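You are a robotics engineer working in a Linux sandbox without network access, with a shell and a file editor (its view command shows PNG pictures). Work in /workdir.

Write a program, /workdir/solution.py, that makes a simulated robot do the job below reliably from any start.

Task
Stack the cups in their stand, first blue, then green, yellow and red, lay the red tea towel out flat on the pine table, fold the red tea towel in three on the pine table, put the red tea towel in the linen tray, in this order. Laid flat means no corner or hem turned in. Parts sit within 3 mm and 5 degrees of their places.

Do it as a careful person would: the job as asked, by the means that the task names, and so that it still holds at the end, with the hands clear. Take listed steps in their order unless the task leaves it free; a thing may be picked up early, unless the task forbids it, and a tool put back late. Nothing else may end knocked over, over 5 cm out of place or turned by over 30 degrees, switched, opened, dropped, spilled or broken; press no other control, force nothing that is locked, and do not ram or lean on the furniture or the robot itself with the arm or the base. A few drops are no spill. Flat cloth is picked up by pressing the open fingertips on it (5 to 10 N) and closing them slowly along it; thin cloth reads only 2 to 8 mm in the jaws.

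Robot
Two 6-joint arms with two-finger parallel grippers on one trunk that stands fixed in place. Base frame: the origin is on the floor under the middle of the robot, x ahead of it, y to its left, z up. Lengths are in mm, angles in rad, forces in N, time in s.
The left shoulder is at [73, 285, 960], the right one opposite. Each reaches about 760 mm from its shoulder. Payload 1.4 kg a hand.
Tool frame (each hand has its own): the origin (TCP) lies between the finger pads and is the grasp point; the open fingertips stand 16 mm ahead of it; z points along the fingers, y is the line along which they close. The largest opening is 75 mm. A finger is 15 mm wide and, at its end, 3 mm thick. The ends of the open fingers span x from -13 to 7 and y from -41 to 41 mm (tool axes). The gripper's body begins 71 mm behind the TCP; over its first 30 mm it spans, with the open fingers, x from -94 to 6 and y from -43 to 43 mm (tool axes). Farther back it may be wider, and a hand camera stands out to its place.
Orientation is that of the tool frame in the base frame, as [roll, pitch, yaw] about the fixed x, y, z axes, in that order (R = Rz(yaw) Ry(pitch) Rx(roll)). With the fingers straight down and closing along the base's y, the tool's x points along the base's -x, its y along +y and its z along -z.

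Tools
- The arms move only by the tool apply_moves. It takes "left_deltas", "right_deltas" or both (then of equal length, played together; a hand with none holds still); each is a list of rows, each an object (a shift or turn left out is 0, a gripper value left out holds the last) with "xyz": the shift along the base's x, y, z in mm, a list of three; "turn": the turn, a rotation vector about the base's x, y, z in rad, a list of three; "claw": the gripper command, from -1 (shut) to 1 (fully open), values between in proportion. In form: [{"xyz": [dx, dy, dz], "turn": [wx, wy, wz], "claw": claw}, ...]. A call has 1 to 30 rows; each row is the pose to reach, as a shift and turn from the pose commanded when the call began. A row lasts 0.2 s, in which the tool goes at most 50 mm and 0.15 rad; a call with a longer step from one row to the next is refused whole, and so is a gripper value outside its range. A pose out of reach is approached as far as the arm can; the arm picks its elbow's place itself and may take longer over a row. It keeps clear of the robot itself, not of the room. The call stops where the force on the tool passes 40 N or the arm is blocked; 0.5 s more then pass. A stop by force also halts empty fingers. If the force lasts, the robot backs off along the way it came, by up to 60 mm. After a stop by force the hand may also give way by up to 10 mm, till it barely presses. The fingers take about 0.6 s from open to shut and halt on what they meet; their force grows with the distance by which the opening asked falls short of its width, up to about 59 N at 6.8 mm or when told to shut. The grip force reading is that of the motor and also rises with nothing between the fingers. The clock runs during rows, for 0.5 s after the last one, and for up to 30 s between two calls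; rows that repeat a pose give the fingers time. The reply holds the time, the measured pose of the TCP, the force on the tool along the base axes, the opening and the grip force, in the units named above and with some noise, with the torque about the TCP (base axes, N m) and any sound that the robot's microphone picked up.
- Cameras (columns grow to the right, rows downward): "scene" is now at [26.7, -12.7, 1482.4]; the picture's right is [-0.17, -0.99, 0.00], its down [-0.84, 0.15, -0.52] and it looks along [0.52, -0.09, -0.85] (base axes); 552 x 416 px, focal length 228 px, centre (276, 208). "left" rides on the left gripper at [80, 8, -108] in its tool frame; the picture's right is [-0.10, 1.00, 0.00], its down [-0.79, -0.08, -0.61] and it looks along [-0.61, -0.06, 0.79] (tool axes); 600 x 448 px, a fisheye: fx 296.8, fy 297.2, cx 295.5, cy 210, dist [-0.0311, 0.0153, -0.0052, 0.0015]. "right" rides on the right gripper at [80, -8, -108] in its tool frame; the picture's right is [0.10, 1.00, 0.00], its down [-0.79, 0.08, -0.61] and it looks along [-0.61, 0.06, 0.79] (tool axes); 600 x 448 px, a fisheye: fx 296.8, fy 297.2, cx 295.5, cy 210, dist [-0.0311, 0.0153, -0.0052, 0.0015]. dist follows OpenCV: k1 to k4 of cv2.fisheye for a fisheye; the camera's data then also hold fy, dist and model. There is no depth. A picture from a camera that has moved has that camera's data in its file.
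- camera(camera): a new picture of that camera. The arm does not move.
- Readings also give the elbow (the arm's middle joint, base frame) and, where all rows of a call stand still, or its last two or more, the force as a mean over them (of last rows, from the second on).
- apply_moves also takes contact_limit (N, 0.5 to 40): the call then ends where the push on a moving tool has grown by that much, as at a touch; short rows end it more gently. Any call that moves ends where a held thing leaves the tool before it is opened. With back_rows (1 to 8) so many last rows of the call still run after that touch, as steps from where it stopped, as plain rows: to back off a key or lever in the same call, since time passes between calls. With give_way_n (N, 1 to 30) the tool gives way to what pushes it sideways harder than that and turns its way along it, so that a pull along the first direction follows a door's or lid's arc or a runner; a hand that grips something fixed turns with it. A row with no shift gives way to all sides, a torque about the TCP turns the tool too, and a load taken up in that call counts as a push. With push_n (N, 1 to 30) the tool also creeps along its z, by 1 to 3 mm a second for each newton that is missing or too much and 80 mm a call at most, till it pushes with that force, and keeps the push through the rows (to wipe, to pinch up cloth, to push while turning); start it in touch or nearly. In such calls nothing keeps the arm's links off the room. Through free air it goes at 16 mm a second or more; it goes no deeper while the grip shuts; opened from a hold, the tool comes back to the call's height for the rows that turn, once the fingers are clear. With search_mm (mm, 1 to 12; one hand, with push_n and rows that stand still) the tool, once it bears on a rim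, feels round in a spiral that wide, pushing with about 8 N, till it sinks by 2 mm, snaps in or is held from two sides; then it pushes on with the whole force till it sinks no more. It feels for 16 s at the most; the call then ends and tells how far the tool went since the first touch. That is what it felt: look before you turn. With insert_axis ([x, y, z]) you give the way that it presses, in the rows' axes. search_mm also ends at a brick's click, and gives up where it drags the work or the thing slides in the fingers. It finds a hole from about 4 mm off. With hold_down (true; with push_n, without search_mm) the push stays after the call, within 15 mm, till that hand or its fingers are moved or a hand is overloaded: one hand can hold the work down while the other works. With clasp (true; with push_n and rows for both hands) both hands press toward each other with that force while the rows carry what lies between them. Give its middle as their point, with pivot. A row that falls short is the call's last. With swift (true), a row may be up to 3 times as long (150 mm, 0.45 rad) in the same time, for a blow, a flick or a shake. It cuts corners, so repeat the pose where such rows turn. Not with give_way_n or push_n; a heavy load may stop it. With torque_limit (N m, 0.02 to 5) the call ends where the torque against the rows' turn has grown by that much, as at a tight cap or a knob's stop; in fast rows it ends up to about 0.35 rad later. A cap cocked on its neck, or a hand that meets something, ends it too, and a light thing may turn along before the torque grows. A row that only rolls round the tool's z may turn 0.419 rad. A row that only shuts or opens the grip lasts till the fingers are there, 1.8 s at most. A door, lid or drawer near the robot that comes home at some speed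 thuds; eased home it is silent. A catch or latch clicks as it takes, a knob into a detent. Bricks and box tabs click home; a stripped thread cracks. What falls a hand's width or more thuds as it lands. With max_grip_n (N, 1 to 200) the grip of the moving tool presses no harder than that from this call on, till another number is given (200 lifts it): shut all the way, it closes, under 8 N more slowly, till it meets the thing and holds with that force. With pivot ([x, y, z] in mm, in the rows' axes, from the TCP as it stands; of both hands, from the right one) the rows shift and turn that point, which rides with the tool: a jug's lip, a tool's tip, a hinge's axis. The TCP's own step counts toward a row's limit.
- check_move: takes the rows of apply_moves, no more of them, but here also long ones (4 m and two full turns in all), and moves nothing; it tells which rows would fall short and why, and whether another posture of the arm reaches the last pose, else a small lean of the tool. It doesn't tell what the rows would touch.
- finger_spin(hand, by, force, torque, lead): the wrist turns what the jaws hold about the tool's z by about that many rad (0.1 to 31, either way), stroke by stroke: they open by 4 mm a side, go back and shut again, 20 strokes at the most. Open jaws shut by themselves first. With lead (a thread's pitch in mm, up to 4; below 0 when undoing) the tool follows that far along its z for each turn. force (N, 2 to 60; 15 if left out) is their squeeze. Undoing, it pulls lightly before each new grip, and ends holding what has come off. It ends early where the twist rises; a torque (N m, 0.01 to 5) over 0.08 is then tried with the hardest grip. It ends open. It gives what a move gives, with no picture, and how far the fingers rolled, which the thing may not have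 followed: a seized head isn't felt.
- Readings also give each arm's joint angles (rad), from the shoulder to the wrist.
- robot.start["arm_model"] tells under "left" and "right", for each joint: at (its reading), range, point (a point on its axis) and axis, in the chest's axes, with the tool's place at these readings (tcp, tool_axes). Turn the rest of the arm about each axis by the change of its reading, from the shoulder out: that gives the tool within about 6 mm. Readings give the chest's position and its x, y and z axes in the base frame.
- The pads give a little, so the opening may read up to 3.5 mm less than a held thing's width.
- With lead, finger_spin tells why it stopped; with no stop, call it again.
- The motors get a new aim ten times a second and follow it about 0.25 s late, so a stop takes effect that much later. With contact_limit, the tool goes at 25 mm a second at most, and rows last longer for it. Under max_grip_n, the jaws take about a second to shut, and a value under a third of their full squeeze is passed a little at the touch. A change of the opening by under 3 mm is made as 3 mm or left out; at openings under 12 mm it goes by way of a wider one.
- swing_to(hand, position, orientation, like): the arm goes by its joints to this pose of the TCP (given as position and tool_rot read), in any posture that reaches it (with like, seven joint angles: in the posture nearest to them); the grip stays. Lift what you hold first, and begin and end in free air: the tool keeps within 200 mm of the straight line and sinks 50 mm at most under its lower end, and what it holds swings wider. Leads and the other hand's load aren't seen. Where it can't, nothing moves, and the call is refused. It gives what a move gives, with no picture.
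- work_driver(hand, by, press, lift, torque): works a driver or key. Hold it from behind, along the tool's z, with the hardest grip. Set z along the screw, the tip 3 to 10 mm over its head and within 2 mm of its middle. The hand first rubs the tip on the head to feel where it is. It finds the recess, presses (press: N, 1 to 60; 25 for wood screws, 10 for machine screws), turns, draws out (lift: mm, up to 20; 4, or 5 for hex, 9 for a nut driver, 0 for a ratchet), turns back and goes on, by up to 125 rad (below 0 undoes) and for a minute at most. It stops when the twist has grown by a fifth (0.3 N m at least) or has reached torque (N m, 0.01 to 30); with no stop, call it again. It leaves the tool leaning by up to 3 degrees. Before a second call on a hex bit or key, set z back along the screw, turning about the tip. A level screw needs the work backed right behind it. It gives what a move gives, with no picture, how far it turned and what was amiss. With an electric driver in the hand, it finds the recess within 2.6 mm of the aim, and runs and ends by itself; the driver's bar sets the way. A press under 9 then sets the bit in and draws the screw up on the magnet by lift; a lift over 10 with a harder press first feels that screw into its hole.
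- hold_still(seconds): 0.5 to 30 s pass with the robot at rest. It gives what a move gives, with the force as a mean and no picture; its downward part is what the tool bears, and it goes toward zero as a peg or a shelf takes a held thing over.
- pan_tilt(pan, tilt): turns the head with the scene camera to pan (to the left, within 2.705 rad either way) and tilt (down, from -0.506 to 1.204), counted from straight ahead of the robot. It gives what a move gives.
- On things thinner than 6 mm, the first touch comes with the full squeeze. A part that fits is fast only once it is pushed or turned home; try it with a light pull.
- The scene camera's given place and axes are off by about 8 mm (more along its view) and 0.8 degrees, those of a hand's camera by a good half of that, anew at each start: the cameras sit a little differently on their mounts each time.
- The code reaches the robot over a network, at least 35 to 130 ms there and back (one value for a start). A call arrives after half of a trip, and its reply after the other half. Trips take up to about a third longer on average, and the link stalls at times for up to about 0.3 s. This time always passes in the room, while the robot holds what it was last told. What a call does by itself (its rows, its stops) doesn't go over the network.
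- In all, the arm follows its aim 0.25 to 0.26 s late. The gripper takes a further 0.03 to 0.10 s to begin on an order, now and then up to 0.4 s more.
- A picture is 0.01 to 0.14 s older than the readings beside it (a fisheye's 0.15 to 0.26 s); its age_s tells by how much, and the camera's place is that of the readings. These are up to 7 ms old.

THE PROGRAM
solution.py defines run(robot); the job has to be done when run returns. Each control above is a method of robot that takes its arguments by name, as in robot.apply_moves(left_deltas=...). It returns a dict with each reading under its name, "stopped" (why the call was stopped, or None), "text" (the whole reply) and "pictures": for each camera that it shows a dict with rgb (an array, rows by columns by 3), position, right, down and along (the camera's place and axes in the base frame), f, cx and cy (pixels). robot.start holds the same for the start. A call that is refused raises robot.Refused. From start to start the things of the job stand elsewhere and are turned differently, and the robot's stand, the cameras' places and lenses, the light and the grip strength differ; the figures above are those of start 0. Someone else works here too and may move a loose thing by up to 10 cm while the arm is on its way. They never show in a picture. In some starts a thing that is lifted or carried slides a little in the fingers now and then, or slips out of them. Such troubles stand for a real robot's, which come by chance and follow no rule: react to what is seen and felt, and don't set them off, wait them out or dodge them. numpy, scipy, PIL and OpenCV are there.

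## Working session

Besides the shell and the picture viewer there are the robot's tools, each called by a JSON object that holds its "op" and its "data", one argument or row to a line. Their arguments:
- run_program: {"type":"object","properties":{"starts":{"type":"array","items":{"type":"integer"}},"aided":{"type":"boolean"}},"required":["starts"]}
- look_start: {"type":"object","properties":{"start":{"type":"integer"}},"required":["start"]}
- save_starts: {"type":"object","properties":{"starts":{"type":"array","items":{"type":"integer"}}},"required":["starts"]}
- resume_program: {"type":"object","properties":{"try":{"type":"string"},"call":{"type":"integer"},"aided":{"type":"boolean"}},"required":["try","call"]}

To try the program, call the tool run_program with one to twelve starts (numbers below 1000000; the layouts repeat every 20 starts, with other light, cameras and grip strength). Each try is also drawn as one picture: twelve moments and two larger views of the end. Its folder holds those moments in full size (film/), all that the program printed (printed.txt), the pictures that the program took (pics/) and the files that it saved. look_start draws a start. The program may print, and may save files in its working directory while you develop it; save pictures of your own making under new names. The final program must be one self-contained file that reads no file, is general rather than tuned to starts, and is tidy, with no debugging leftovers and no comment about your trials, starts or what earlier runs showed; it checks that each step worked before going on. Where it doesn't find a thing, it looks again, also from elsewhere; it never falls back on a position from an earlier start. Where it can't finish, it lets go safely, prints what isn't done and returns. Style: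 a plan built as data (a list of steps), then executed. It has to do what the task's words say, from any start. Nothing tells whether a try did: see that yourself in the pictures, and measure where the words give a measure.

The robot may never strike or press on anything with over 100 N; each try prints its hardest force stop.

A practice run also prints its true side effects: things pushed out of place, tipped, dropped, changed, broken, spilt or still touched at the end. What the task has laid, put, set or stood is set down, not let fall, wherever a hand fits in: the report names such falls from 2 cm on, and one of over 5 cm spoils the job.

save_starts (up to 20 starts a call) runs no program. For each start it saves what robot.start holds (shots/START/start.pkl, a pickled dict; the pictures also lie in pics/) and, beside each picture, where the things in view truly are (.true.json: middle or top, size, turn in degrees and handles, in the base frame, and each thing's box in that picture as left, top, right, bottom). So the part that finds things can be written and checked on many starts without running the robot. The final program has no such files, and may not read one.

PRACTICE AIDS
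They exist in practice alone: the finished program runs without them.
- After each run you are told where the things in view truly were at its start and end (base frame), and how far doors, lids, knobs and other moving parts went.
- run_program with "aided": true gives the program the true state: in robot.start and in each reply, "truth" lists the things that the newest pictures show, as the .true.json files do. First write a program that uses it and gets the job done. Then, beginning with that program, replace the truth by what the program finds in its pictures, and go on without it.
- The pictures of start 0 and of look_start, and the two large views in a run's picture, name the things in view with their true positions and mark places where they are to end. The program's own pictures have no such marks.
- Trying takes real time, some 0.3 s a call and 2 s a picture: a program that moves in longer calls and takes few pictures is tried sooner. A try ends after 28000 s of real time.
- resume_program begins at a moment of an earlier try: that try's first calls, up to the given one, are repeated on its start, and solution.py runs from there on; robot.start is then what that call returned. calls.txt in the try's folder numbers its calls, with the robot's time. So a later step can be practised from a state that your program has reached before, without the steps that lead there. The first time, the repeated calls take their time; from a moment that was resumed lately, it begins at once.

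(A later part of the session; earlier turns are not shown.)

```bash
cd /workdir; cat src/k_towel.py
```

```text
# ---------------------------------------------------------------- spreading, folding and putting away the towel

TOWEL_LENGTH, TOWEL_WIDTH = 2 * TOWEL_HALF
PACKET_HALF = TOWEL_HALF / [3, 1]
HANG_Z, NEAREST_X, CROWN_YAW = TOUCH_Z + 490, 240.0, deg(20)
PINCH_OPENING, PINCH_FORCE, SMOOTH_FORCE = 46.0, 9.0, 4.0
HEM_INSET, HEM_SPANS = 10.0, (185.0, 280.0)
FIRST_TRAIL = (25, 90, 370), (330, -45, 70)
TRAILS = {"left": ((75, -105, 480), (380, 120, 190)), "right": ((75, 65, 480), (380, -70, 190))}
CREASE_INSET, CREASE_BACK, RIB_OPENING, RIB_AHEAD = 30.0, 19.0, 75.0, 14.0


@dataclass
class Corner:
    """A corner of the towel's outline, the way out of it, and where and how to pinch beside it."""
    tip: np.ndarray
    outward: np.ndarray
    inset: np.ndarray
    yaw: float
    feed: np.ndarray = None


class Launderer:
    """Works on the towel in the lane between the tray and the stand, its length pointing ahead."""

    def __init__(self, worker):
        self.worker, self.rig, self.hands = worker, worker.rig, Pincher(worker)
        self.near = self.middle = None
        self.doubted = False

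    @property
    def room(self):
        return self.worker.room

    def find_lane(self):
        """The table's near edge, and the middle of a lane that keeps off the tray and the stand."""
        room = self.room
        self.hands.mind_room()
        self.near = room.table.centre[0] - TABLE_HALF[0] + 4
        heights, middles = room.heights({"towel"}, 0.0), np.arange(-200.0, 250.0, 4.0)
        things = (heights > TABLE_Z + 3) & (room.table.outside(room.grid) < -5) & (room.grid[..., 0] > MOUNT_FRONT)
        gaps = np.abs(room.grid[things][:, 1] - middles[:, None]) - TOWEL_HALF[1]
        tall = gaps[:, heights[things] > TRAY_TOP].min(1, initial=np.inf)
        cost = 4 * np.maximum(26 - gaps.min(1), 0) + 3 * np.maximum(45 - tall, 0) + np.maximum(105 - tall, 0)
        self.middle = middles[(cost + 0.1 * np.abs(middles)).argmin()]

    def place(self, ahead, left, height):
        """A point given from the middle of the lane's near end."""
        return np.array([self.near + ahead, self.middle + left, TOUCH_Z + height])

    def in_lane(self, span, *path):
        """Stages for both hands in the lane, from pairs of x and height."""
        return [abreast(self.place(x - self.near, 0, height), span) for x, height in path]

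    def outline(self, view, area):
        outline = Outline(view, area, [cup.world(CUP_HULL) for colour, cup in self.room.all_cups().items() if colour == "red"])
        return None if outline.border is None else outline

    def survey(self, whole=True):
        """The towel as the scene camera sees it; with whole, the things round it are found anew too."""
        table, view = self.room.table, self.rig.look("scene")
        if whole:
            self.worker.follow_stock(view)
            self.find_lane()
        outline = self.outline(view, Slab(table.centre, table.yaw, table.half + 30, CLOTH_Z))
        if outline is None:
            raise Failure("the towel is not to be seen")
        self.room.heap[:] = 0
        self.room.heap[self.room.cells(outline.points)] = 70 if outline.size < 0.35 else 35
        trace("SURVEY", outline.size, 2 * outline.rectangle().half, outline.shortfall(TOWEL_HALF), outline.shortfall(PACKET_HALF), "lane", self.middle, truth_text())
        return outline

    def sharpen(self, hand, corner, doubt):
        """Measures a corner anew with a hand's camera; False if it is not within the doubt of its place."""
        outline = self.outline(self.rig.look(hand), Slab(corner.tip[:2], 0.0, np.full(2, doubt + 50), CLOTH_Z))
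        tip = outline and outline.extreme(corner.outward, corner.tip, doubt + 25)
        trace("sharpen", hand, corner.tip, None if tip is None else tip - corner.tip)
        if tip is None or length(tip - corner.tip) > doubt:
            return False
        corner.tip = tip
        return True

    def spots_for(self, corners, deeper=0.0):
        """Where to pinch beside the corners: a little farther in, if a hand has no room there."""
        def spot(corner, depth):
            return self.hands.on_floor(Spot(corner.tip + corner.inset - depth * corner.outward, corner.yaw))

        spots = {hand: spot(corner, deeper) for hand, corner in corners.items()}
        for hand, corner in corners.items():
            for depth in deeper + np.array([0, 8, 16, 28, 42]):
                spots[hand] = spot(corner, depth)
                if self.hands.can_pinch(hand, spots):
                    break
            else:
                raise Slip("the %s hand has no room to pinch" % hand)
        return spots

    def take(self, corners, opening=PINCH_OPENING, force=PINCH_FORCE):
        """Pinches the towel beside the corners, one for each hand; a miss is tried again farther in.
        Where a hand's camera does not bear a corner out, the scene camera is asked once more."""
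        missing = corners
        for tries in range(4):
            self.hands.hover(self.spots_for(missing))
            agreed = [self.sharpen(hand, corner, 25.0) for hand, corner in missing.items()]
            if not tries:
                self.doubted = not (all(agreed) or self.doubted)
                if self.doubted:
                    raise Slip("the towel is not where it was")
            feeds = {hand: corner.feed for hand, corner in missing.items() if corner.feed is not None}
            self.hands.pinch(self.spots_for(missing, 4.0 * tries), opening + 6 * tries, force + tries, feeds)
            missing = {hand: corner for hand, corner in corners.items() if hand not in self.hands.holders}
            if not missing:
                return
            self.hands.let_go(missing)
        raise Slip("the fingers do not catch the towel")

    def end_corners(self, outline, facing, held=None):
        """The corners of the side that faces a heading, for both hands, or None if it is no short hem.
        held is the right hand's corner, if that is in its fingers already."""
        one = outline.extreme(heading(facing - deg(45))) if held is None else at_height(held, CLOTH_Z)
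        other = outline.extreme(heading(facing + deg(45)), one, TOWEL_WIDTH + 40)
        tips = sorted((one, one if other is None else other), key=lambda tip: -tip[1])
        across = unit(tips[0] - tips[1])
        yaw = wrap(bearing(across) - np.pi / 2)
        body = -heading(yaw) * np.sign(np.cos(yaw - facing))
        trace("end", np.degrees(facing), *tips, length(tips[0] - tips[1]), np.degrees([outline.angle(tip) for tip in tips]))
        if length(tips[0] - tips[1]) < (240 if held is None else 185) or max(map(outline.angle, tips)) > deg(140):
            return None
        return {hand: Corner(tip, unit(SIDE[hand] * across - body), HEM_INSET * body - 24 * SIDE[hand] * across, yaw,
                             -SIDE[hand] * across) for hand, tip in zip(HANDS, tips)}

    def put_down(self):
        """Lays whatever the hands still hold in the lane, and takes them away."""
        hands = self.hands
        holders = hands.holding(hands.holders)
        idle = [hand for hand in hands.spots if hand not in holders]
        if idle:
            hands.let_go(idle)
            hands.park(idle)
        if holders and max(hands.spots[hand].point[2] for hand in holders) > TOUCH_Z + 60:
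            for point in (170, 0, 400), (170, 0, 200), (230, 0, 35):
                stage = abreast(self.place(*point), 200.0 * (len(holders) - 1))
                with suppress(Slip):
                    hands.glide({hand: stage[hand] for hand in holders}, free=False)
        if holders:
            hands.let_go(holders)
        hands.park()

    def take_anywhere(self, hand, outline):
        """Pinches the towel where it lies thickest, if possible well away from the tray's rim."""
        hands = self.hands
        points = sorted(outline.inmost(), key=lambda point: abs(self.room.tray.outside(point)) < 60)
        spots = (hands.on_floor(Spot(point, -SIDE[hand] * deg(30))) for point in points)
        spot = first(spot for spot in spots if hands.can_pinch(hand, {hand: spot}))
        for opening in (50.0, 65.0, 75.0) if spot else ():
            hands.hover({hand: spot})
            hands.pinch({hand: spot}, opening, 3.0 if outline.size < 0.3 else PINCH_FORCE)
            if hands.holders:
                return
            hands.let_go([hand])
        raise Slip("the fingers do not catch the towel")

    def shift_aside(self):
        """Lifts the heap and piles it up again on the free spot that is farthest to the left."""
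        hands, room = self.hands, self.room
        outline = self.survey()
        spots = room.table.grid(10.0, 110.0).reshape(-1, 3)
        spots = spots[(room.heights({"towel"}, 100.0)[room.cells(spots)] <= TABLE_Z) & (spots[:, 0] < 540)]
        if not len(spots):
            raise Failure("there is no room to put the towel aside")
        spot = Spot(spots[(spots[:, 1] - 0.1 * np.abs(spots[:, 0] - self.near - 200)).argmax()])
        try:
            self.take_anywhere("left", outline)
            hands.carry({"left": hands.spots["left"].at(330)}, {"left": spot.at(360)}, {"left": spot.at(45)})
            hands.let_go(["left"])
        finally:
            self.put_down()
        self.worker.search()

    def trail(self, holder, path=None):
        """Trails the hanging towel over the table so that its lowest corner is left lying free;
        returns the way in which that tail points."""
        start, end = (self.place(*point) for point in path or TRAILS[holder])
        self.hands.carry({holder: Spot(at_height(self.place(170, 0, 0), start[2] + 40))}, {holder: Spot(start + 30 * UP)}, step=26.0)
        self.hands.carry({holder: Spot(start)}, {holder: Spot(end)})
        return unit(level(start - end))

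    def take_tail(self, hand, way):
        outline = self.survey(whole=False)
        tip = outline.extreme(way)
        outward = unit(tip - outline.around(tip, 70.0).mean(0))
        self.doubted = True
        self.take({hand: Corner(tip, outward, -20 * outward, bearing(-outward))})

    def release(self, hand):
        self.hands.let_go([hand])
        self.hands.park([hand])

    def hand_over(self, giver):
        """Lets the towel hang from the other hand alone."""
        side = SIDE[giver]
        self.hands.carry({giver: Spot(self.place(160, side * 130, 360)), OTHER[giver]: Spot(self.place(160, -side * 50, 500))},
                         step=26.0)
        self.release(giver)

    def lay_crown(self):
        """Lays the towel down from two opposite corners; the right hand keeps its hold. The towel then lies
        doubled along its diagonal with a short hem free. False if the hands do not hold such corners."""
        hands = self.hands
        hands.carry(abreast(self.place(220, 60, 400), 380, 0.0, deg(20)))
        span = hands.stretch(505)
        trace("DIAGONAL", span, truth_text())
        self.rig.look("scene")
        if span < 400:
            self.hand_over("left")
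            return False
        end = self.place(min(205, 425 - self.near), -125, 14) + span / 2 * heading(CROWN_YAW + np.pi / 2)
        stages = [abreast(end + ahead * heading(CROWN_YAW) + height * UP, span, CROWN_YAW, deg(20))
                  for ahead, height in ((285, 300), (260, 235), (0, 0))]
        x, y, _ = stages[-1]["left"].point
        stages[-1]["left"].point[:] = max(x, self.near + 45), y - max(self.near + 45 - x, 0) / 4, TRAY_TOP + 25
        hands.carry(*stages)
        self.release("left")
        return True

    def find_hem(self, outline):
        """Hangs the towel by the two corners of a short hem; returns their span. The lowest point of a
        hanging towel is a corner, and the lowest when it hangs by that one is the opposite corner."""
        self.take_anywhere("left", outline)
        way = self.trail("left", FIRST_TRAIL)
        self.release("left")
        self.take_tail("left", way)
        for _ in range(5):
            self.take_tail("right", self.trail("left"))
            corners = self.lay_crown() and self.end_corners(self.survey(whole=False), CROWN_YAW - deg(56),
                                                            self.hands.fingertips("right"))
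            if corners:
                self.doubted = True
                self.take({"left": corners["left"]})
                span = self.hang(590.0)
                if HEM_SPANS[0] < span < HEM_SPANS[1]:
                    return span
            else:
                self.take_tail("left", self.trail("right"))
            self.hand_over("right")
        raise Slip("no hem was found")

    def hang(self, x):
        """Lifts the towel clear of the table by the held hem, and draws that taut; returns its span."""
        span = min(self.hands.span(), 240.0)
        middle = (self.hands.spots["left"].point + self.hands.spots["right"].point) / 2
        self.hands.carry(*self.in_lane(span - 12, ((middle[0] + self.near + 250) / 2, 250), (x, HANG_Z - TOUCH_Z)), step=26.0)
        span = self.hands.stretch(320) + 2
        trace("HANG", span)
        self.rig.look("scene")
        return span

    def lay_toward(self, span):
        """Drags the hanging towel toward the robot, so that its far end lies smooth, and drops the rest on it."""
        last = max(NEAREST_X, self.near + 30)
        self.hands.carry(*self.in_lane(span, (650, 470), (last, 190), (last + 90, 14)))
        self.hands.let_go(HANDS)

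    def lay_away(self, corners):
        """Hangs the towel by its far corners and lays it out, drawing it up over the table's edge."""
        wanted = self.near + TOWEL_LENGTH + 12
        inset = np.clip(wanted - self.farthest(TOWEL_WIDTH - 2 * PINCH_OPENING), HEM_INSET, 45)
        for corner in corners.values():
            corner.inset = corner.inset - (inset - HEM_INSET) * heading(corner.yaw)
        self.take(corners)
        span = self.hang(self.near + 90)
        far = min(wanted - inset, self.farthest(span))
        trace("away", wanted, far, inset, span)
        self.hands.carry(*self.in_lane(span, (self.near - 25, 470), (self.near - 15, 400), (self.near + 200, 200),
                                       (far - 70, 35), (far, 6)), step=18.0)
        self.hands.smooth_out({hand: heading(SIDE[hand] * np.pi / 2) for hand in HANDS},
                              min((TOWEL_WIDTH - span) / 2 + 12, 75.0), SMOOTH_FORCE)

    def farthest(self, span):
        """How far ahead both hands can bring their fingertips down with their elbows still bent."""
        for x in np.arange(770.0, 600.0, -5.0):
            spots = self.in_lane(span, (x, 0))[0]
            postures = [self.hands.posture(hand, spots) for hand in HANDS]
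            if all(q is not None and q[2] > 0.72 for q in postures):
                return x
        return 600.0

    def lies_flat(self, outline, slack=0.0):
        return outline.size > 0.925 - slack / 400 and outline.shortfall(TOWEL_HALF) < 26 + slack

    def lies_folded(self, outline, slack=0.0):
        return 0.28 < outline.size < 0.39 + slack / 400 and outline.shortfall(PACKET_HALF) < 17 + slack

    def lies_in_tray(self, outline):
        sides = np.sort(2 * outline.rectangle().half)
        trace("TRAY", self.room.tray.outside(outline.border).max(), sides, self.room.tray.local(outline.points.mean(0)))
        return self.room.tray.outside(outline.border).max() < 12 and 0.28 < outline.size < 0.42 and sides[1] > 260

    def spread(self):
        """Lays the towel by one end and then by the other, for the free end straightens as it hangs."""
        far_end_smooth, setbacks = False, 0
        for tries in range(24):
            outline = self.survey()
            if self.lies_flat(outline, 5.0 if tries > 5 else 0.0):
                return
            far = setbacks < 3 and far_end_smooth and outline.size > 0.35 and self.end_corners(outline, 0.0)
            near = setbacks < 2 and outline.size > 0.8 and self.end_corners(outline, np.pi)
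            trace("DO", "away" if far else "toward" if near else "hem")
            try:
                if far:
                    self.lay_away(far)
                elif near:
                    self.take(near)
                    self.lay_toward(self.hang(590.0))
                    setbacks += 1
                else:
                    self.lay_toward(self.find_hem(outline))
                    setbacks = 0
                far_end_smooth = not far
                self.hands.park()
            except Slip as slip:
                trace("SLIP", slip)
                far_end_smooth, setbacks = far_end_smooth and not self.hands.holders, setbacks + 1
                self.put_down()
        raise Failure("the towel does not lie flat")

    def fold(self):
        """Pinches a crease across the towel a third of the way along, draws the towel back within
        easy reach, and lays the crease on the far hem, which leaves three layers."""
        hands, outline = self.hands, self.survey()
        if not self.lies_flat(outline, 8.0):
            raise Slip("the towel does not lie flat")
        towel = outline.rectangle()
        ahead, left = heading(towel.yaw), heading(towel.yaw + np.pi / 2)

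        def corner(hand, x, end, along):
            side = SIDE[hand]
            return Corner(towel.world([x, side * towel.half[1]]), unit(end * ahead + side * left),
                          along * ahead - CREASE_INSET * side * left, towel.yaw + np.pi / 2)

        self.take({hand: corner(hand, -towel.half[0], -1, towel.half[0] * 2 / 3) for hand in HANDS})
        span = hands.span()
        far = max(self.near + 190, 470.0) - towel.centre[0]

        def stage(back, height):
            return abreast(towel.world([far - back, 0], TOUCH_Z + height), span, towel.yaw, turn=np.pi / 2)

        hands.carry({hand: spot.by(-30 * ahead).at(150) for hand, spot in hands.spots.items()}, stage(190, 160), step=16.0)
        self.rig.look("scene")
        ends = {hand: corner(hand, far, 1, 0.0) for hand in HANDS}
        for path in ([(140, 108)], [(75, 48)], [(CREASE_BACK + 10, 18), (CREASE_BACK, 8)]):
            for hand in HANDS:
                self.sharpen(hand, ends[hand], 45.0)
            trace("far", truth_text())
            middle = (ends["left"].tip + ends["right"].tip) / 2
            yaw = bearing(ends["left"].tip - ends["right"].tip) - np.pi / 2
            hands.carry(*[abreast(at_height(middle - back * heading(yaw), TOUCH_Z + height), span, yaw, turn=np.pi / 2)
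                          for back, height in path], step=14.0)
        trace("laid", *[err(self.rig, hand) for hand in HANDS])
        self.rig.look("left")
        hands.let_go(HANDS, 26.0)
        hands.park()
        if not self.lies_folded(self.survey()):
            raise Slip("the towel is not folded in three")

    def carry_packet(self, packet):
        """Pinches a rib across the folded towel's left end, and lays the towel lengthwise into the tray."""
        hands = self.hands
        ahead, left, inset = heading(packet.yaw), heading(packet.yaw + np.pi / 2), RIB_OPENING / 2 + 6
        rib = Corner(packet.world(packet.half), unit(ahead + left), (RIB_AHEAD - packet.half[0]) * ahead - inset * left, packet.yaw)
        self.take({"left": rib}, RIB_OPENING, PINCH_FORCE + 5)
        hang = 2 * packet.half[1] - inset - RIB_OPENING / 2
        hands.carry({"left": Spot(packet.world([0, 30], TOUCH_Z + 160), packet.yaw)},
                    {"left": Spot(packet.world([0, -20], TOUCH_Z + hang + 60), packet.yaw)}, step=18.0)
        self.worker.follow_stock(self.rig.look("scene"))
        tray = self.room.tray
        last = packet.half[1] - hang + 16

        def over(x, height):
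            point = tray.world([x, 14.0], TOUCH_Z + height)
            return {"left": Spot(point, tray.yaw + np.pi / 2, np.clip((point[0] + 0.7 * height - 480) / 260, 0, 1.3))}

        hands.carry(over(0, hang + 60), over(last + hang + 34, hang + 55))
        self.rig.look("scene")
        hands.carry(over(last + hang + 14, hang + 10), over(last + 56, 72), over(last + 88, 14), over(last + 2, 10), step=16.0)
        hands.smooth_out({"left": -1.3 * heading(tray.yaw)}, RIB_OPENING, 3.0)
        hands.park()

    def put_away(self):
        for _ in range(4):
            outline = self.survey()
            if self.lies_in_tray(outline):
                return
            if not self.lies_folded(outline, 4.0):
                break
            try:
                self.carry_packet(outline.rectangle())
            except Slip as slip:
                trace("SLIP", slip)
                self.put_down()
        raise Slip("the towel does not lie folded in the tray")
```

```bash
cd /workdir; cat src/i_pinching.py src/j_outline.py src/l_plan.py
```

```text
# ---------------------------------------------------------------- handling cloth

OTHER = {"left": "right", "right": "left"}
SIDE = {"left": 1, "right": -1}
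FINGER_END = np.array([2.0, 0.0, 16.0])
TOUCH_Z = TABLE_Z + 6
JOINT_STIFFNESS = 1000 * np.array([80.0, 80.0, 80.0, 10.0, 10.0, 10.0])
HELD_OPENING, EASY_ELBOW = 0.8, 1.1
POSTURES = sorted((0.8 * toe ** 2 + lean ** 2, toe, lean)
                  for toe, lean in product(deg(np.arange(-96, 97, 6)), deg(np.arange(-24, 118, 3))))
PINCH_POSTURES = [(cost, toe, lean) for cost, toe, lean in POSTURES if abs(toe) < deg(55) and lean < deg(64)]


class Spot(NamedTuple):
    """A place for the fingertips. They close across the heading yaw; tilt swings them ahead of the robot."""
    point: np.ndarray
    yaw: float = 0.0
    tilt: float = 0.0

    def at(self, height):
        return self._replace(point=at_height(self.point, TOUCH_Z + height))

    def by(self, shift):
        return self._replace(point=self.point + shift)


def abreast(middle, span, yaw=0.0, toe=0.0, turn=0.0):
    """Spots for both hands side by side, facing yaw; each hand toes in, and both turn, by the angles given."""
    across = heading(yaw + np.pi / 2)
    return {hand: Spot(middle + SIDE[hand] * span / 2 * across, yaw + turn - SIDE[hand] * toe) for hand in HANDS}


def elbow_room(hand, spots):
    """The way to the other hand, and how far this one may reach out along it."""
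    if OTHER[hand] not in spots:
        return UP, np.inf
    gap = level(spots[OTHER[hand]].point - spots[hand].point)
    own, other = (hand_points(50.0) @ tool(spots[name].yaw).T @ unit(gap) for name in (hand, OTHER[hand]))
    return unit(gap), (length(gap) + own.max() + other.min()) / 2 - 9


class Pincher:
    """Takes hold of cloth and moves it."""

    def __init__(self, worker):
        self.worker, self.rig, self.arms = worker, worker.rig, worker.arms
        self.spots, self.holders = {}, set()
        self.heights = None

    def mind_room(self):
        self.heights = self.worker.room.heights({"towel"}, 8.0)
        self.heights[self.heights <= BOARD_TOP] = TABLE_Z - 8

    def posture(self, hand, spots, postures=POSTURES, margin=0.07):
        """Joint angles that put the fingertips on the hand's spot: as upright and as true to its heading
        as the room, the other hand and an easy bend of the elbow allow. None if there are none."""
        point, yaw, tilt = spots[hand]
        way, room = elbow_room(hand, spots)
        points, least, best = np.vstack([hand_points(50.0), FINGER_END]), np.inf, None
        for cost, toe, lean in postures:
            if cost > least:
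                break
            axes = rot([0, -tilt, 0]) @ tool(yaw + toe, lean)
            pose = point - axes @ FINGER_END + 5 * abs(np.sin(lean)) * UP, axes
            q = self.arms[hand].solve(pose)
            cost += 4 * max(EASY_ELBOW - q[2], 0) ** 2
            if (cost < least and joint_margin(q) > margin and ((carried(pose, points) - point) @ way).max() < room
                    and self.worker.fits(hand, pose, self.heights, points, 2.0, margin)):
                least, best = cost, q
        return best

    def can_pinch(self, hand, spots):
        return self.posture(hand, {**self.spots, **spots}, PINCH_POSTURES) is not None

    def on_floor(self, spot):
        return spot.at(self.worker.room.floor(spot.point) - TABLE_Z)

    def fingertips(self, hand):
        return carried(self.arms[hand].pose, FINGER_END)

    def joints(self, hand):
        """Joint angles for the hand's spot, or for one a little above it."""
        for rise in (0, 10, 20, 45):
            q = self.posture(hand, {**self.spots, hand: self.spots[hand].by(rise * UP)})
            if q is not None:
                return q
        raise Slip("the %s hand cannot reach %s" % (hand, np.round(self.spots[hand].point)))

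    def glide(self, *stages, step=22.0, opening=None, free=True):
        """Takes the fingertips along straight lines through the stages, each a spot for every hand."""
        tracks, before = {hand: [self.arms[hand].goal] for hand in stages[0]}, dict(self.spots)
        try:
            for stage in stages:
                parts = int(max(length(spot.point - self.spots[hand].point) for hand, spot in stage.items()) / 45) + 1
                first = dict(self.spots)
                for share in np.linspace(0, 1, parts + 1)[1:]:
                    self.spots.update({hand: Spot(*(a + share * (b - a) for a, b in zip(first[hand], spot)))
                                       for hand, spot in stage.items()})
                    goals = {hand: self.joints(hand) for hand in stage}
                    rows = max(max(length(forward(hand, q)[0] - forward(hand, tracks[hand][-1])[0]) / step,
                                   np.abs(q - tracks[hand][-1]).max() / (0.006 * step)) for hand, q in goals.items())
                    for hand, q in goals.items():
                        tracks[hand] += list(np.linspace(tracks[hand][-1], q, max(round(rows), 1) + 1)[1:])
        except Slip:
            self.spots = before
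            raise
        claws = None if opening is None else {hand: [claw_for(opening)] for hand in tracks}
        done = self.rig.follow({hand: track[1:] for hand, track in tracks.items()}, claws, free)
        if not done:
            self.spots.update({hand: self.spots[hand]._replace(point=self.fingertips(hand)) for hand in tracks})
        return done

    def carry(self, *stages, step=20.0):
        """A glide during which the cloth has to stay in the fingers."""
        for _ in range(3):
            done = self.glide(*stages, step=step, free=False)
            if self.holding(self.holders) != self.holders:
                break
            if done:
                return
            hand = min(stages[0])
            stages = stages[np.argmin([length(stage[hand].point - self.spots[hand].point) for stage in stages]):]
        raise Slip("the towel slipped")

    def moved(self, hands, shift):
        return {hand: self.spots[hand].by(shift) for hand in hands}

    def hover(self, spots):
        """Brings the open hands to where their fingers point at the spots from a little way off."""
        self.spots.update({hand: spot.by(10 * UP) for hand, spot in spots.items()})
        poses = {hand: self.arms[hand].pose_at(self.joints(hand)) for hand in spots}
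        poses = {hand: shifted(pose, 10 * UP - 85 * pose[1][:, 2]) for hand, pose in poses.items()}
        self.spots.update({hand: spots[hand]._replace(point=carried(pose, FINGER_END)) for hand, pose in poses.items()})
        self.rig.follow({hand: self.worker.route(hand, pose) for hand, pose in poses.items()}, {hand: [1.0] for hand in spots})

    def bear(self, hand, force, shifts):
        """Joint aims that take the goal through the shifts and press the fingertips down without
        letting them slide."""
        arm = self.arms[hand]
        track = [arm.solve(shifted(arm.pose_at(arm.goal), shift)) for shift in shifts]
        arm.goal = track[-1]
        give = jacobian(hand, arm.goal)[:3].T @ -UP / JOINT_STIFFNESS
        return [aim + part * give for aim, part in zip(arm.aims(track)[0], np.broadcast_to(force, len(track)))]

    def press(self, hands, force):
        """Presses the fingertips down on their spots, going deeper till the table is felt."""
        for hand in hands:
            self.arms[hand].goal = self.joints(hand)
        done = self.rig.send({hand: self.bear(hand, force * np.linspace(0, 1, 4), np.zeros((4, 3))) for hand in hands})
        for _ in range(3):
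            hands = [hand for hand in hands if self.arms[hand].force[2] < 0.55 * force]
            if not done or not hands:
                break
            done = self.rig.send({hand: self.bear(hand, force, [-3.5 * UP]) for hand in hands})
        return done

    def stroke(self, shifts, force, *openings):
        """Moves the pressing fingertips along the cloth, a row for each opening."""
        shares = np.linspace(0, 1, len(openings) + 1)[1:, None]
        self.spots.update({hand: self.spots[hand].by(shift) for hand, shift in shifts.items()})
        return self.rig.send({hand: self.bear(hand, force, shares * shift) for hand, shift in shifts.items()},
                             {hand: [claw_for(opening) for opening in openings] for hand in shifts})

    def work_fingers(self, hands, *openings):
        return self.rig.call([{hand: (self.arms[hand].aim, claw_for(opening)) for hand in hands} for opening in openings], {})

    def pinch(self, spots, opening, force, feeds=None):
        """Presses the fingertips on the cloth, shuts them and lifts them a little. While it shuts,
        a hand moves along its feed, so that one finger leaves the cloth under it where it is."""
        self.glide({hand: spot.by(55 * UP) for hand, spot in spots.items()}, opening=opening)
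        pressed = self.glide({hand: spot.by(8 * UP) for hand, spot in spots.items()}, step=13.0, free=False)
        self.spots.update(spots)
        pressed = self.press(spots, force if pressed else force / 2)
        trace("pressed", *[err(self.rig, hand) for hand in spots])
        if not (pressed and feeds and self.stroke({hand: feeds[hand] * opening / 2 for hand in spots}, force, 0.0, 0.0)):
            self.work_fingers(spots, 0.0)
        trace("pinched", *[err(self.rig, hand) for hand in spots])
        for _ in range(2):
            if self.glide({hand: self.spots[hand].at(30) for hand in spots}, step=12.0, free=False):
                break
        self.holders |= self.holding(spots)
        for hand in spots: trace("PINCH", hand, opening, force, bool(feeds), "roll %.0f lean %.0f elbow %.2f" % (np.degrees(self.arms[hand].q[5]), np.degrees(np.arccos(-self.arms[hand].pose[1][2, 2])), self.arms[hand].q[2]), self.arms[hand].opening)

    def holding(self, hands):
        return {hand for hand in hands if self.arms[hand].opening > HELD_OPENING}

    def rise(self, hands):
        self.holders -= set(hands)
        with suppress(Slip):
            self.glide(self.moved(hands, 25 * UP), self.moved(hands, 90 * UP), step=18.0, free=False)

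    def let_go(self, hands, opening=40.0):
        self.work_fingers(hands, opening / 2, opening)
        self.rise(hands)

    def smooth_out(self, ways, opening, force):
        """Lets go with the fingertips on the table, so that the outer finger draws the pleat out."""
        self.spots.update({hand: self.on_floor(self.spots[hand]) for hand in ways})
        self.press(ways, force)
        trace("smooth", *[err(self.rig, hand) for hand in ways])
        openings = np.linspace(0, opening, 5)
        if not self.stroke({hand: way * opening / 2 for hand, way in ways.items()}, force, *openings[1:]):
            self.work_fingers(ways, opening)
        trace("smoothed", *[err(self.rig, hand) for hand in ways])
        self.rise(ways)

    def park(self, hands=HANDS):
        self.spots = {hand: spot for hand, spot in self.spots.items() if hand not in hands}
        self.worker.park(hands)

    def span(self):
        return length(self.spots["left"].point - self.spots["right"].point)

    def stretch(self, most):
        """Parts the hands till the cloth between them pulls; returns how far apart they then are."""
        while True:
            across = unit(self.spots["left"].point - self.spots["right"].point)
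            apart = length(self.fingertips("left") - self.fingertips("right"))
            trace("stretch", self.span(), apart, self.arms["left"].opening, self.arms["right"].opening)
            if self.span() - apart > 14 or self.span() > most:
                return apart
            self.carry({hand: self.spots[hand].by(13 * SIDE[hand] * across) for hand in HANDS}, step=14.0)


# ---------------------------------------------------------------- the towel as it lies

TOWEL_HALF = np.array([225.0, 150.0])
CLOTH_Z, PLAN_STEP, BORDER_STEP = TABLE_Z + 2, 2.0, 3.0


def disc(radius):
    size = 2 * int(round(radius / PLAN_STEP)) + 1
    return cv2.getStructuringElement(cv2.MORPH_ELLIPSE, (size, size))


class Outline:
    """The towel from above, as one picture shows it. size is the share of its full area that it covers."""

    def __init__(self, view, area, hidden=()):
        self.grid = area.grid(PLAN_STEP)
        seen = view.look(clear_of(view, hidden), self.grid) > 0.99
        red = blur(view.look(redness(view).astype(np.float32), self.grid), 0.7) * seen
        red = red > np.clip(0.27 * np.percentile(red, 99), 0.09, 0.22)
        solid = cv2.morphologyEx(red.astype(np.uint8), cv2.MORPH_OPEN, disc(2))
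        self.mask = largest(cv2.morphologyEx(solid, cv2.MORPH_CLOSE, disc(12)))
        self.size = self.mask.sum() * PLAN_STEP ** 2 / (4 * TOWEL_HALF.prod())
        self.points = self.grid[self.mask]
        self.border = self.trace_border() if self.size > 0.004 else None

    def trace_border(self):
        cells = max(cv2.findContours(self.mask.astype(np.uint8), cv2.RETR_EXTERNAL, cv2.CHAIN_APPROX_NONE)[0], key=len)[:, 0]
        points = ndimage.gaussian_filter1d(self.grid[cells[:, 1], cells[:, 0]], 1.0, 0, mode="wrap")
        way = np.r_[0, np.cumsum(length(np.diff(points, axis=0)))]
        return np.array([np.interp(np.arange(0, way[-1], BORDER_STEP), way, values) for values in points.T]).T

    def extreme(self, way, near=None, reach=50.0):
        """The point of the border that lies farthest along a way, of those near a point; or None."""
        border = self.border if near is None else self.border[length(level(self.border - near)) < reach]
        if not len(border):
            return None
        depth = border @ way
        return border[depth > depth.max() - 1.5].mean(0)

    def around(self, point, radius=60.0):
        return self.points[length(level(self.points - point)) < radius]

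    def angle(self, tip, radius=60.0):
        """The angle that the cloth fills round a point of the border."""
        return 2 * len(self.around(tip, radius)) * (PLAN_STEP / radius) ** 2

    def inmost(self):
        """Points of the towel, those deepest within its outline first."""
        depth = ndimage.distance_transform_edt(self.mask)[::6, ::6]
        return self.grid[::6, ::6][depth > 0][np.argsort(-depth[depth > 0])]

    def rectangle(self):
        """The smallest rectangle round the towel, its x along the side that points ahead."""
        centre, sides, angle = cv2.minAreaRect(self.border[:, :2].astype(np.float32))
        quarters = int(round(angle / 90))
        return Slab(np.array(centre), deg(angle - 90 * quarters), np.roll(sides, quarters) / 2 + PLAN_STEP / 2, CLOTH_Z)

    def shortfall(self, half):
        """How far the border is from a rectangle of the given size, where it is so most."""
        fitted = self.rectangle()
        rim = Slab(fitted.centre, fitted.yaw, half, CLOTH_Z)
        gaps = cdist(rim.world(rim.rim(4.0, 0.0)[0]), self.border)
        return float(max(gaps.min(1).max(), gaps.min(0).max()))


# ---------------------------------------------------------------- the plan

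class Step(NamedTuple):
    """A part of the job. Its action checks its own result. After a mishap, clear sets down what is
    held and takes the hands away; redo names the step from which the work can be taken up again."""
    name: str
    action: Callable
    clear: Callable = None
    redo: str = None


def make_plan(worker):
    launderer = Launderer(worker)
    stacker = Stacker(worker, launderer.shift_aside)
    spread = "lay the towel out flat"
    return [Step("find the things on the table", worker.calibrate),
            *[Step("stack the %s cup" % colour, partial(stacker.stack, colour), stacker.clear) for colour in CUP_CHROMA],
            Step(spread, launderer.spread, launderer.put_down),
            Step("fold the towel in three", launderer.fold, launderer.put_down, spread),
            Step("put the towel in the tray", launderer.put_away, launderer.put_down, spread)]


def attempt(name, action):
    """Does an action; returns what went wrong, or None."""
    try:
        action()
    except Exception as trouble:
        print("Could not %s: %s" % (name, trouble))
        trace("TROUBLE", name, trouble, "" if isinstance(trouble, Failure) else _tb.format_exc())
        return trouble
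    trace("DONE", name)
    return None


def execute(plan, setbacks=4):
    """Does the steps in their order; returns the names of those that are left undone."""
    names, index = [step.name for step in plan], 0
    while index < len(plan):
        step = plan[index]
        trouble = attempt(step.name, step.action)
        if trouble is None:
            index += 1
            continue
        stuck = step.clear and attempt("clear the hands", step.clear)
        if stuck or not (isinstance(trouble, Slip) and step.redo and setbacks):
            break
        index, setbacks = names.index(step.redo), setbacks - 1
    return names[index:]


def run(robot):
    undone = execute(make_plan(Worker(robot)))
    print("Not done: " + "; ".join(undone) if undone else "The job is done.")
```

```bash
cd /workdir; diff src_bak_031/k_towel.py src/k_towel.py; diff src_bak_031/i_pinching.py src/i_pinching.py; diff src_bak_031/j_outline.py src/j_outline.py; cat dev/corn.py; cat dev/e12.py; cat dev/e15.py
```

```text
8a9,11
> HEM_INSET, HEM_SPANS = 10.0, (185.0, 280.0)
> FIRST_TRAIL = (25, 90, 370), (330, -45, 70)
> TRAILS = {"left": ((75, -105, 480), (380, 120, 190)), "right": ((75, 65, 480), (380, -70, 190))}
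116,119c119,124
<     def end_corners(self, outline, facing, inset=10.0):
<         """The corners of the side that faces a heading, for both hands; None if it is no short hem."""
<         first = outline.extreme(heading(facing - deg(45)))
<         tips = sorted((first, outline.extreme(heading(facing + deg(45)), first, TOWEL_WIDTH + 40)), key=lambda tip: -tip[1])
---
>     def end_corners(self, outline, facing, held=None):
>         """The corners of the side that faces a heading, for both hands, or None if it is no short hem.
>         held is the right hand's corner, if that is in its fingers already."""
>         one = outline.extreme(heading(facing - deg(45))) if held is None else at_height(held, CLOTH_Z)
>         other = outline.extreme(heading(facing + deg(45)), one, TOWEL_WIDTH + 40)
>         tips = sorted((one, one if other is None else other), key=lambda tip: -tip[1])
124c129
<         if length(tips[0] - tips[1]) < 190 or max(map(outline.angle, tips)) > deg(140):
---
>         if length(tips[0] - tips[1]) < (240 if held is None else 185) or max(map(outline.angle, tips)) > deg(140):
126c131
<         return {hand: Corner(tip, unit(SIDE[hand] * across - body), inset * body - 24 * SIDE[hand] * across, yaw,
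---
>         return {hand: Corner(tip, unit(SIDE[hand] * across - body), HEM_INSET * body - 24 * SIDE[hand] * across, yaw,
137,140c142,145
<         if holders:
<             if max(hands.spots[hand].point[2] for hand in holders) > TOUCH_Z + 60:
<                 for point in (330, 0, 300), (130, 0, 35):
<                     stage = abreast(self.place(*point), 200.0 * (len(holders) - 1))
---
>         if holders and max(hands.spots[hand].point[2] for hand in holders) > TOUCH_Z + 60:
>             for point in (170, 0, 400), (170, 0, 200), (230, 0, 35):
>                 stage = abreast(self.place(*point), 200.0 * (len(holders) - 1))
>                 with suppress(Slip):
141a147
>         if holders:
145a152
>         """Pinches the towel where it lies thickest, if possible well away from the tray's rim."""
147,148c154,156
<         spots = (hands.on_floor(Spot(point, -SIDE[hand] * deg(30))) for point in outline.inmost())
<         spot = next((spot for spot in spots if hands.can_pinch(hand, {hand: spot})), None)
---
>         points = sorted(outline.inmost(), key=lambda point: abs(self.room.tray.outside(point)) < 60)
>         spots = (hands.on_floor(Spot(point, -SIDE[hand] * deg(30))) for point in points)
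>         spot = first(spot for spot in spots if hands.can_pinch(hand, {hand: spot}))
174,178c182,186
<     def trail(self, holder, hang, last):
<         """Drags the hanging towel over the table so that its lowest corner is left lying free."""
<         side = SIDE[holder]
<         start, end = self.place(75, -20 - side * 85, hang), self.place(380, 25 + side * 95, last)
<         self.hands.carry({holder: Spot(self.place(170, 0, hang + 40))}, {holder: Spot(start + 30 * UP)}, step=26.0)
---
>     def trail(self, holder, path=None):
>         """Trails the hanging towel over the table so that its lowest corner is left lying free;
>         returns the way in which that tail points."""
>         start, end = (self.place(*point) for point in path or TRAILS[holder])
>         self.hands.carry({holder: Spot(at_height(self.place(170, 0, 0), start[2] + 40))}, {holder: Spot(start + 30 * UP)}, step=26.0)
189,191c197,210
<     def lay_crown(self, outline):
<         """Finds two opposite corners, each as the lowest when the towel hangs, and lays the towel
<         down from them. It then lies doubled along its diagonal with a short hem free on the right."""
---
>     def release(self, hand):
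>         self.hands.let_go([hand])
>         self.hands.park([hand])
> 
>     def hand_over(self, giver):
>         """Lets the towel hang from the other hand alone."""
>         side = SIDE[giver]
>         self.hands.carry({giver: Spot(self.place(160, side * 130, 360)), OTHER[giver]: Spot(self.place(160, -side * 50, 500))},
>                          step=26.0)
>         self.release(giver)
> 
>     def lay_crown(self):
>         """Lays the towel down from two opposite corners; the right hand keeps its hold. The towel then lies
>         doubled along its diagonal with a short hem free. False if the hands do not hold such corners."""
193,213c212,218
<         self.take_anywhere("left", outline)
<         way = self.trail("left", 370, 70)
<         hands.let_go(["left"])
<         hands.park(["left"])
<         holder = "right"
<         self.take_tail(holder, way)
<         for _ in range(3):
<             self.take_tail(OTHER[holder], self.trail(holder, 480, 190))
<             hands.carry(abreast(self.place(220, 60, 400), 380, 0.0, deg(20)))
<             span = hands.stretch(505)
<             trace("DIAGONAL", span, truth_text())
<             self.rig.look("scene")
<             if span > 400:
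<                 break
<             side = SIDE[holder]
<             hands.carry({holder: Spot(self.place(160, side * 150, 340)), OTHER[holder]: Spot(self.place(160, -side * 50, 500))})
<             hands.let_go([holder])
<             hands.park([holder])
<             holder = OTHER[holder]
<         else:
<             raise Slip("no two opposite corners were found")
---
>         hands.carry(abreast(self.place(220, 60, 400), 380, 0.0, deg(20)))
>         span = hands.stretch(505)
>         trace("DIAGONAL", span, truth_text())
>         self.rig.look("scene")
>         if span < 400:
>             self.hand_over("left")
>             return False
217c222,223
<         stages[-1]["left"].point[2] = TRAY_TOP + 25
---
>         x, y, _ = stages[-1]["left"].point
>         stages[-1]["left"].point[:] = max(x, self.near + 45), y - max(self.near + 45 - x, 0) / 4, TRAY_TOP + 25
219c225,248
<         hands.let_go(HANDS)
---
>         self.release("left")
>         return True
> 
>     def find_hem(self, outline):
>         """Hangs the towel by the two corners of a short hem; returns their span. The lowest point of a
>         hanging towel is a corner, and the lowest when it hangs by that one is the opposite corner."""
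>         self.take_anywhere("left", outline)
>         way = self.trail("left", FIRST_TRAIL)
>         self.release("left")
>         self.take_tail("left", way)
>         for _ in range(5):
>             self.take_tail("right", self.trail("left"))
>             corners = self.lay_crown() and self.end_corners(self.survey(whole=False), CROWN_YAW - deg(56),
>                                                             self.hands.fingertips("right"))
>             if corners:
>                 self.doubted = True
>                 self.take({"left": corners["left"]})
>                 span = self.hang(590.0)
>                 if HEM_SPANS[0] < span < HEM_SPANS[1]:
>                     return span
>             else:
>                 self.take_tail("left", self.trail("right"))
>             self.hand_over("right")
>         raise Slip("no hem was found")
223c252
<         span = self.hands.span()
---
>         span = min(self.hands.span(), 240.0)
226c255,258
<         return self.hands.stretch(320) + 2
---
>         span = self.hands.stretch(320) + 2
>         trace("HANG", span)
>         self.rig.look("scene")
>         return span
228,232c260,263
<     def lay_toward(self, corners):
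<         """Hangs the towel by the corners and drags it toward the robot, so that its far end lies smooth."""
<         self.take(corners)
<         span, last = self.hang(590.0), max(NEAREST_X, self.near + 20)
<         self.hands.carry(*self.in_lane(span, (650, 470), (last, 190), (last + 50, 14)))
---
>     def lay_toward(self, span):
>         """Drags the hanging towel toward the robot, so that its far end lies smooth, and drops the rest on it."""
>         last = max(NEAREST_X, self.near + 30)
>         self.hands.carry(*self.in_lane(span, (650, 470), (last, 190), (last + 90, 14)))
237,238c268,269
<         wanted, reach = self.near + TOWEL_LENGTH + 12, self.farthest(TOWEL_WIDTH - 2 * PINCH_OPENING)
<         inset = np.clip(wanted - reach, 10, 45)
---
>         wanted = self.near + TOWEL_LENGTH + 12
>         inset = np.clip(wanted - self.farthest(TOWEL_WIDTH - 2 * PINCH_OPENING), HEM_INSET, 45)
240c271
<             corner.inset = corner.inset - (inset - 10) * heading(corner.yaw)
---
>             corner.inset = corner.inset - (inset - HEM_INSET) * heading(corner.yaw)
242,243c273,275
<         span, far = self.hang(self.near + 90), min(wanted - inset, reach)
<         trace("away", wanted, reach, inset, span)
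---
>         span = self.hang(self.near + 90)
>         far = min(wanted - inset, self.farthest(span))
>         trace("away", wanted, far, inset, span)
246c278,279
<         self.hands.smooth_out({hand: heading(SIDE[hand] * np.pi / 2) for hand in HANDS}, 62.0, SMOOTH_FORCE)
---
>         self.hands.smooth_out({hand: heading(SIDE[hand] * np.pi / 2) for hand in HANDS},
>                               min((TOWEL_WIDTH - span) / 2 + 12, 75.0), SMOOTH_FORCE)
257,258c290,291
<     def lies_flat(self, outline):
<         return outline.size > 0.92 and outline.shortfall(TOWEL_HALF) < 20
---
>     def lies_flat(self, outline, slack=0.0):
>         return outline.size > 0.925 - slack / 400 and outline.shortfall(TOWEL_HALF) < 26 + slack
260,261c293,294
<     def lies_folded(self, outline):
<         return 0.29 < outline.size < 0.4 and outline.shortfall(PACKET_HALF) < 22
---
>     def lies_folded(self, outline, slack=0.0):
>         return 0.28 < outline.size < 0.39 + slack / 400 and outline.shortfall(PACKET_HALF) < 17 + slack
270,271c303,304
<         facing, lays = None, 0
<         for _ in range(20):
---
>         far_end_smooth, setbacks = False, 0
>         for tries in range(24):
273c306
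<             if self.lies_flat(outline):
---
>             if self.lies_flat(outline, 5.0 if tries > 5 else 0.0):
275c308,310
<             corners = facing is not None and lays < 6 and outline.size > 0.3 and self.end_corners(outline, facing)
---
>             far = setbacks < 3 and far_end_smooth and outline.size > 0.35 and self.end_corners(outline, 0.0)
>             near = setbacks < 2 and outline.size > 0.8 and self.end_corners(outline, np.pi)
>             trace("DO", "away" if far else "toward" if near else "hem")
277,281c312,317
<                 if corners:
<                     lays += 1
<                     trace("DO", "away" if facing == 0 else "toward")
<                     self.lay_away(corners) if facing == 0 else self.lay_toward(corners)
<                     facing = np.pi if facing == 0 else 0
---
>                 if far:
>                     self.lay_away(far)
>                 elif near:
>                     self.take(near)
>                     self.lay_toward(self.hang(590.0))
>                     setbacks += 1
283,284c319,321
<                     facing, lays = CROWN_YAW - deg(56), 0
<                     self.lay_crown(outline)
---
>                     self.lay_toward(self.find_hem(outline))
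>                     setbacks = 0
>                 far_end_smooth = not far
287a325
>                 far_end_smooth, setbacks = far_end_smooth and not self.hands.holders, setbacks + 1
295c333
<         if not self.lies_flat(outline):
---
>         if not self.lies_flat(outline, 8.0):
315,321c353,360
<         for hand in HANDS:
<             self.sharpen(hand, ends[hand], 45.0)
<         trace("far", truth_text())
<         hem = ends["left"].tip - ends["right"].tip
<         middle, yaw = (ends["left"].tip + ends["right"].tip) / 2, bearing(hem) - np.pi / 2
<         hands.carry(*[abreast(at_height(middle - back * heading(yaw), TOUCH_Z + height), span, yaw, turn=np.pi / 2)
<                       for back, height in ((150, 100), (80, 50), (CREASE_BACK + 10, 18), (CREASE_BACK, 8))], step=14.0)
---
>         for path in ([(140, 108)], [(75, 48)], [(CREASE_BACK + 10, 18), (CREASE_BACK, 8)]):
>             for hand in HANDS:
>                 self.sharpen(hand, ends[hand], 45.0)
>             trace("far", truth_text())
>             middle = (ends["left"].tip + ends["right"].tip) / 2
>             yaw = bearing(ends["left"].tip - ends["right"].tip) - np.pi / 2
>             hands.carry(*[abreast(at_height(middle - back * heading(yaw), TOUCH_Z + height), span, yaw, turn=np.pi / 2)
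>                           for back, height in path], step=14.0)
343c382
<             point = tray.world([x, 6.0], TOUCH_Z + height)
---
>             point = tray.world([x, 14.0], TOUCH_Z + height)
357c396
<             if not self.lies_folded(outline):
---
>             if not self.lies_folded(outline, 4.0):
61c61
<         points, least, best = hand_points(50.0), np.inf, None
---
>         points, least, best = np.vstack([hand_points(50.0), FINGER_END]), np.inf, None
191c191,192
<         self.glide(self.moved(hands, 25 * UP), self.moved(hands, 90 * UP), step=18.0, free=False)
---
>         with suppress(Slip):
>             self.glide(self.moved(hands, 25 * UP), self.moved(hands, 90 * UP), step=18.0, free=False)
import sys; sys.path.insert(0,'/workdir/dev')
from load import *
def best_fit(o,half):
    r=o.rectangle()
    def slab(x): return Slab(x[:2],x[2]/200,half-x[3],CLOTH_Z)
    x=least_squares(lambda x:np.r_[slab(x).outside(o.border),3*(x[3]-3)],np.r_[r.centre,200*r.yaw,3.],loss='cauchy',f_scale=2.).x
    return slab(x),x[3]
for a in sys.argv[1:]:
    run,calls=a.split(':'); calls=[int(c) for c in calls.split(',')]
    log,V,cal,table=cal_views(run,set(calls))
    for i,v in V.items():
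        o=Outline(v,Slab(table.centre,table.yaw,table.half+30,CLOTH_Z)); s,er=best_fit(o,TOWEL_HALF); out=[]
        t=[t for t in v.truth or [] if 'towel' in t['name']][0]; C=np.array(t['own_corners'],float)
        for e in ((1,1),(1,-1),(-1,1),(-1,-1)):
            c=s.world(s.half*e); way=unit(s.world(e)-s.world([0,0])); tip=o.extreme(way,c,90)
            k=length(C-c).argmin()
            out.append('gap %2.0f a%3.0f (%3.0f)|'%(length(o.border-c).min(),np.degrees(o.angle(tip,25.)),length(level(C[k]-c))))
        print(run[-3:],i,'%.2f sz %.3f er %.1f dev %.0f %.0f'%(t['lies_open'],o.size,er,s.outside(o.border).min(),s.outside(o.border).max()),*out,length(C-np.roll(C,-1,0)).round())
def run(robot):
    spy,w=begin(robot,'013_start12',27) if FAKE else begin(robot)
    def f():
        plan=make_plan(w); print(execute(plan[5:] if FAKE else plan[:1]+plan[5:]))
    guarded(spy,f)
CASES={139:('032_start139',119,'yellow',2),131:('032_start131',112,'yellow',1),138:('032_start138',62,'blue',1),103:('031_start103',133,'green',2)}
def run(robot):
    run_,call,colour,gap=CASES[START]
    spy,w=begin(robot,run_,call)
    def f():
        s=Stacker(w,None); cup=upright(w.room.cups[colour]); arm=s.arm
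        grip=(cup.local(arm.pose[0])*[1,0,1],HANDLE_GRIP[1]); s.held=colour,grip,HANDLE_WIDTHS
        if GRIPN: w.rig.call([{'right':(arm.aim,-1.0)}]*2,{'max_grip_n':GRIPN})
        print('opening',arm.opening,'cup',cup.position.round(),np.degrees(cup.yaw).round())
        w.rig.move('right',shifted(arm.pose,30*UP),step=10.0)
        try:
            w.travel('right',pose_on(w.room.seat(gap,HOVER+10),grip),without={colour},load=load_of(grip))
            v=w.rig.look('right'); held=s.see_held(v); print('held',held.match,grip_of(held,v.tool)[0],np.degrees(turn_of(grip_of(held,v.tool)[1]@grip[1].T)))
            return
        except Slip as e: print(e,arm.pose[0].round())
        w.rig.robot.hold_still(seconds=2); w.park(); w.rig.look('scene')
        print([(t['centre'],t['tilt']) for t in T('stacking')])
    guarded(spy,f)
```

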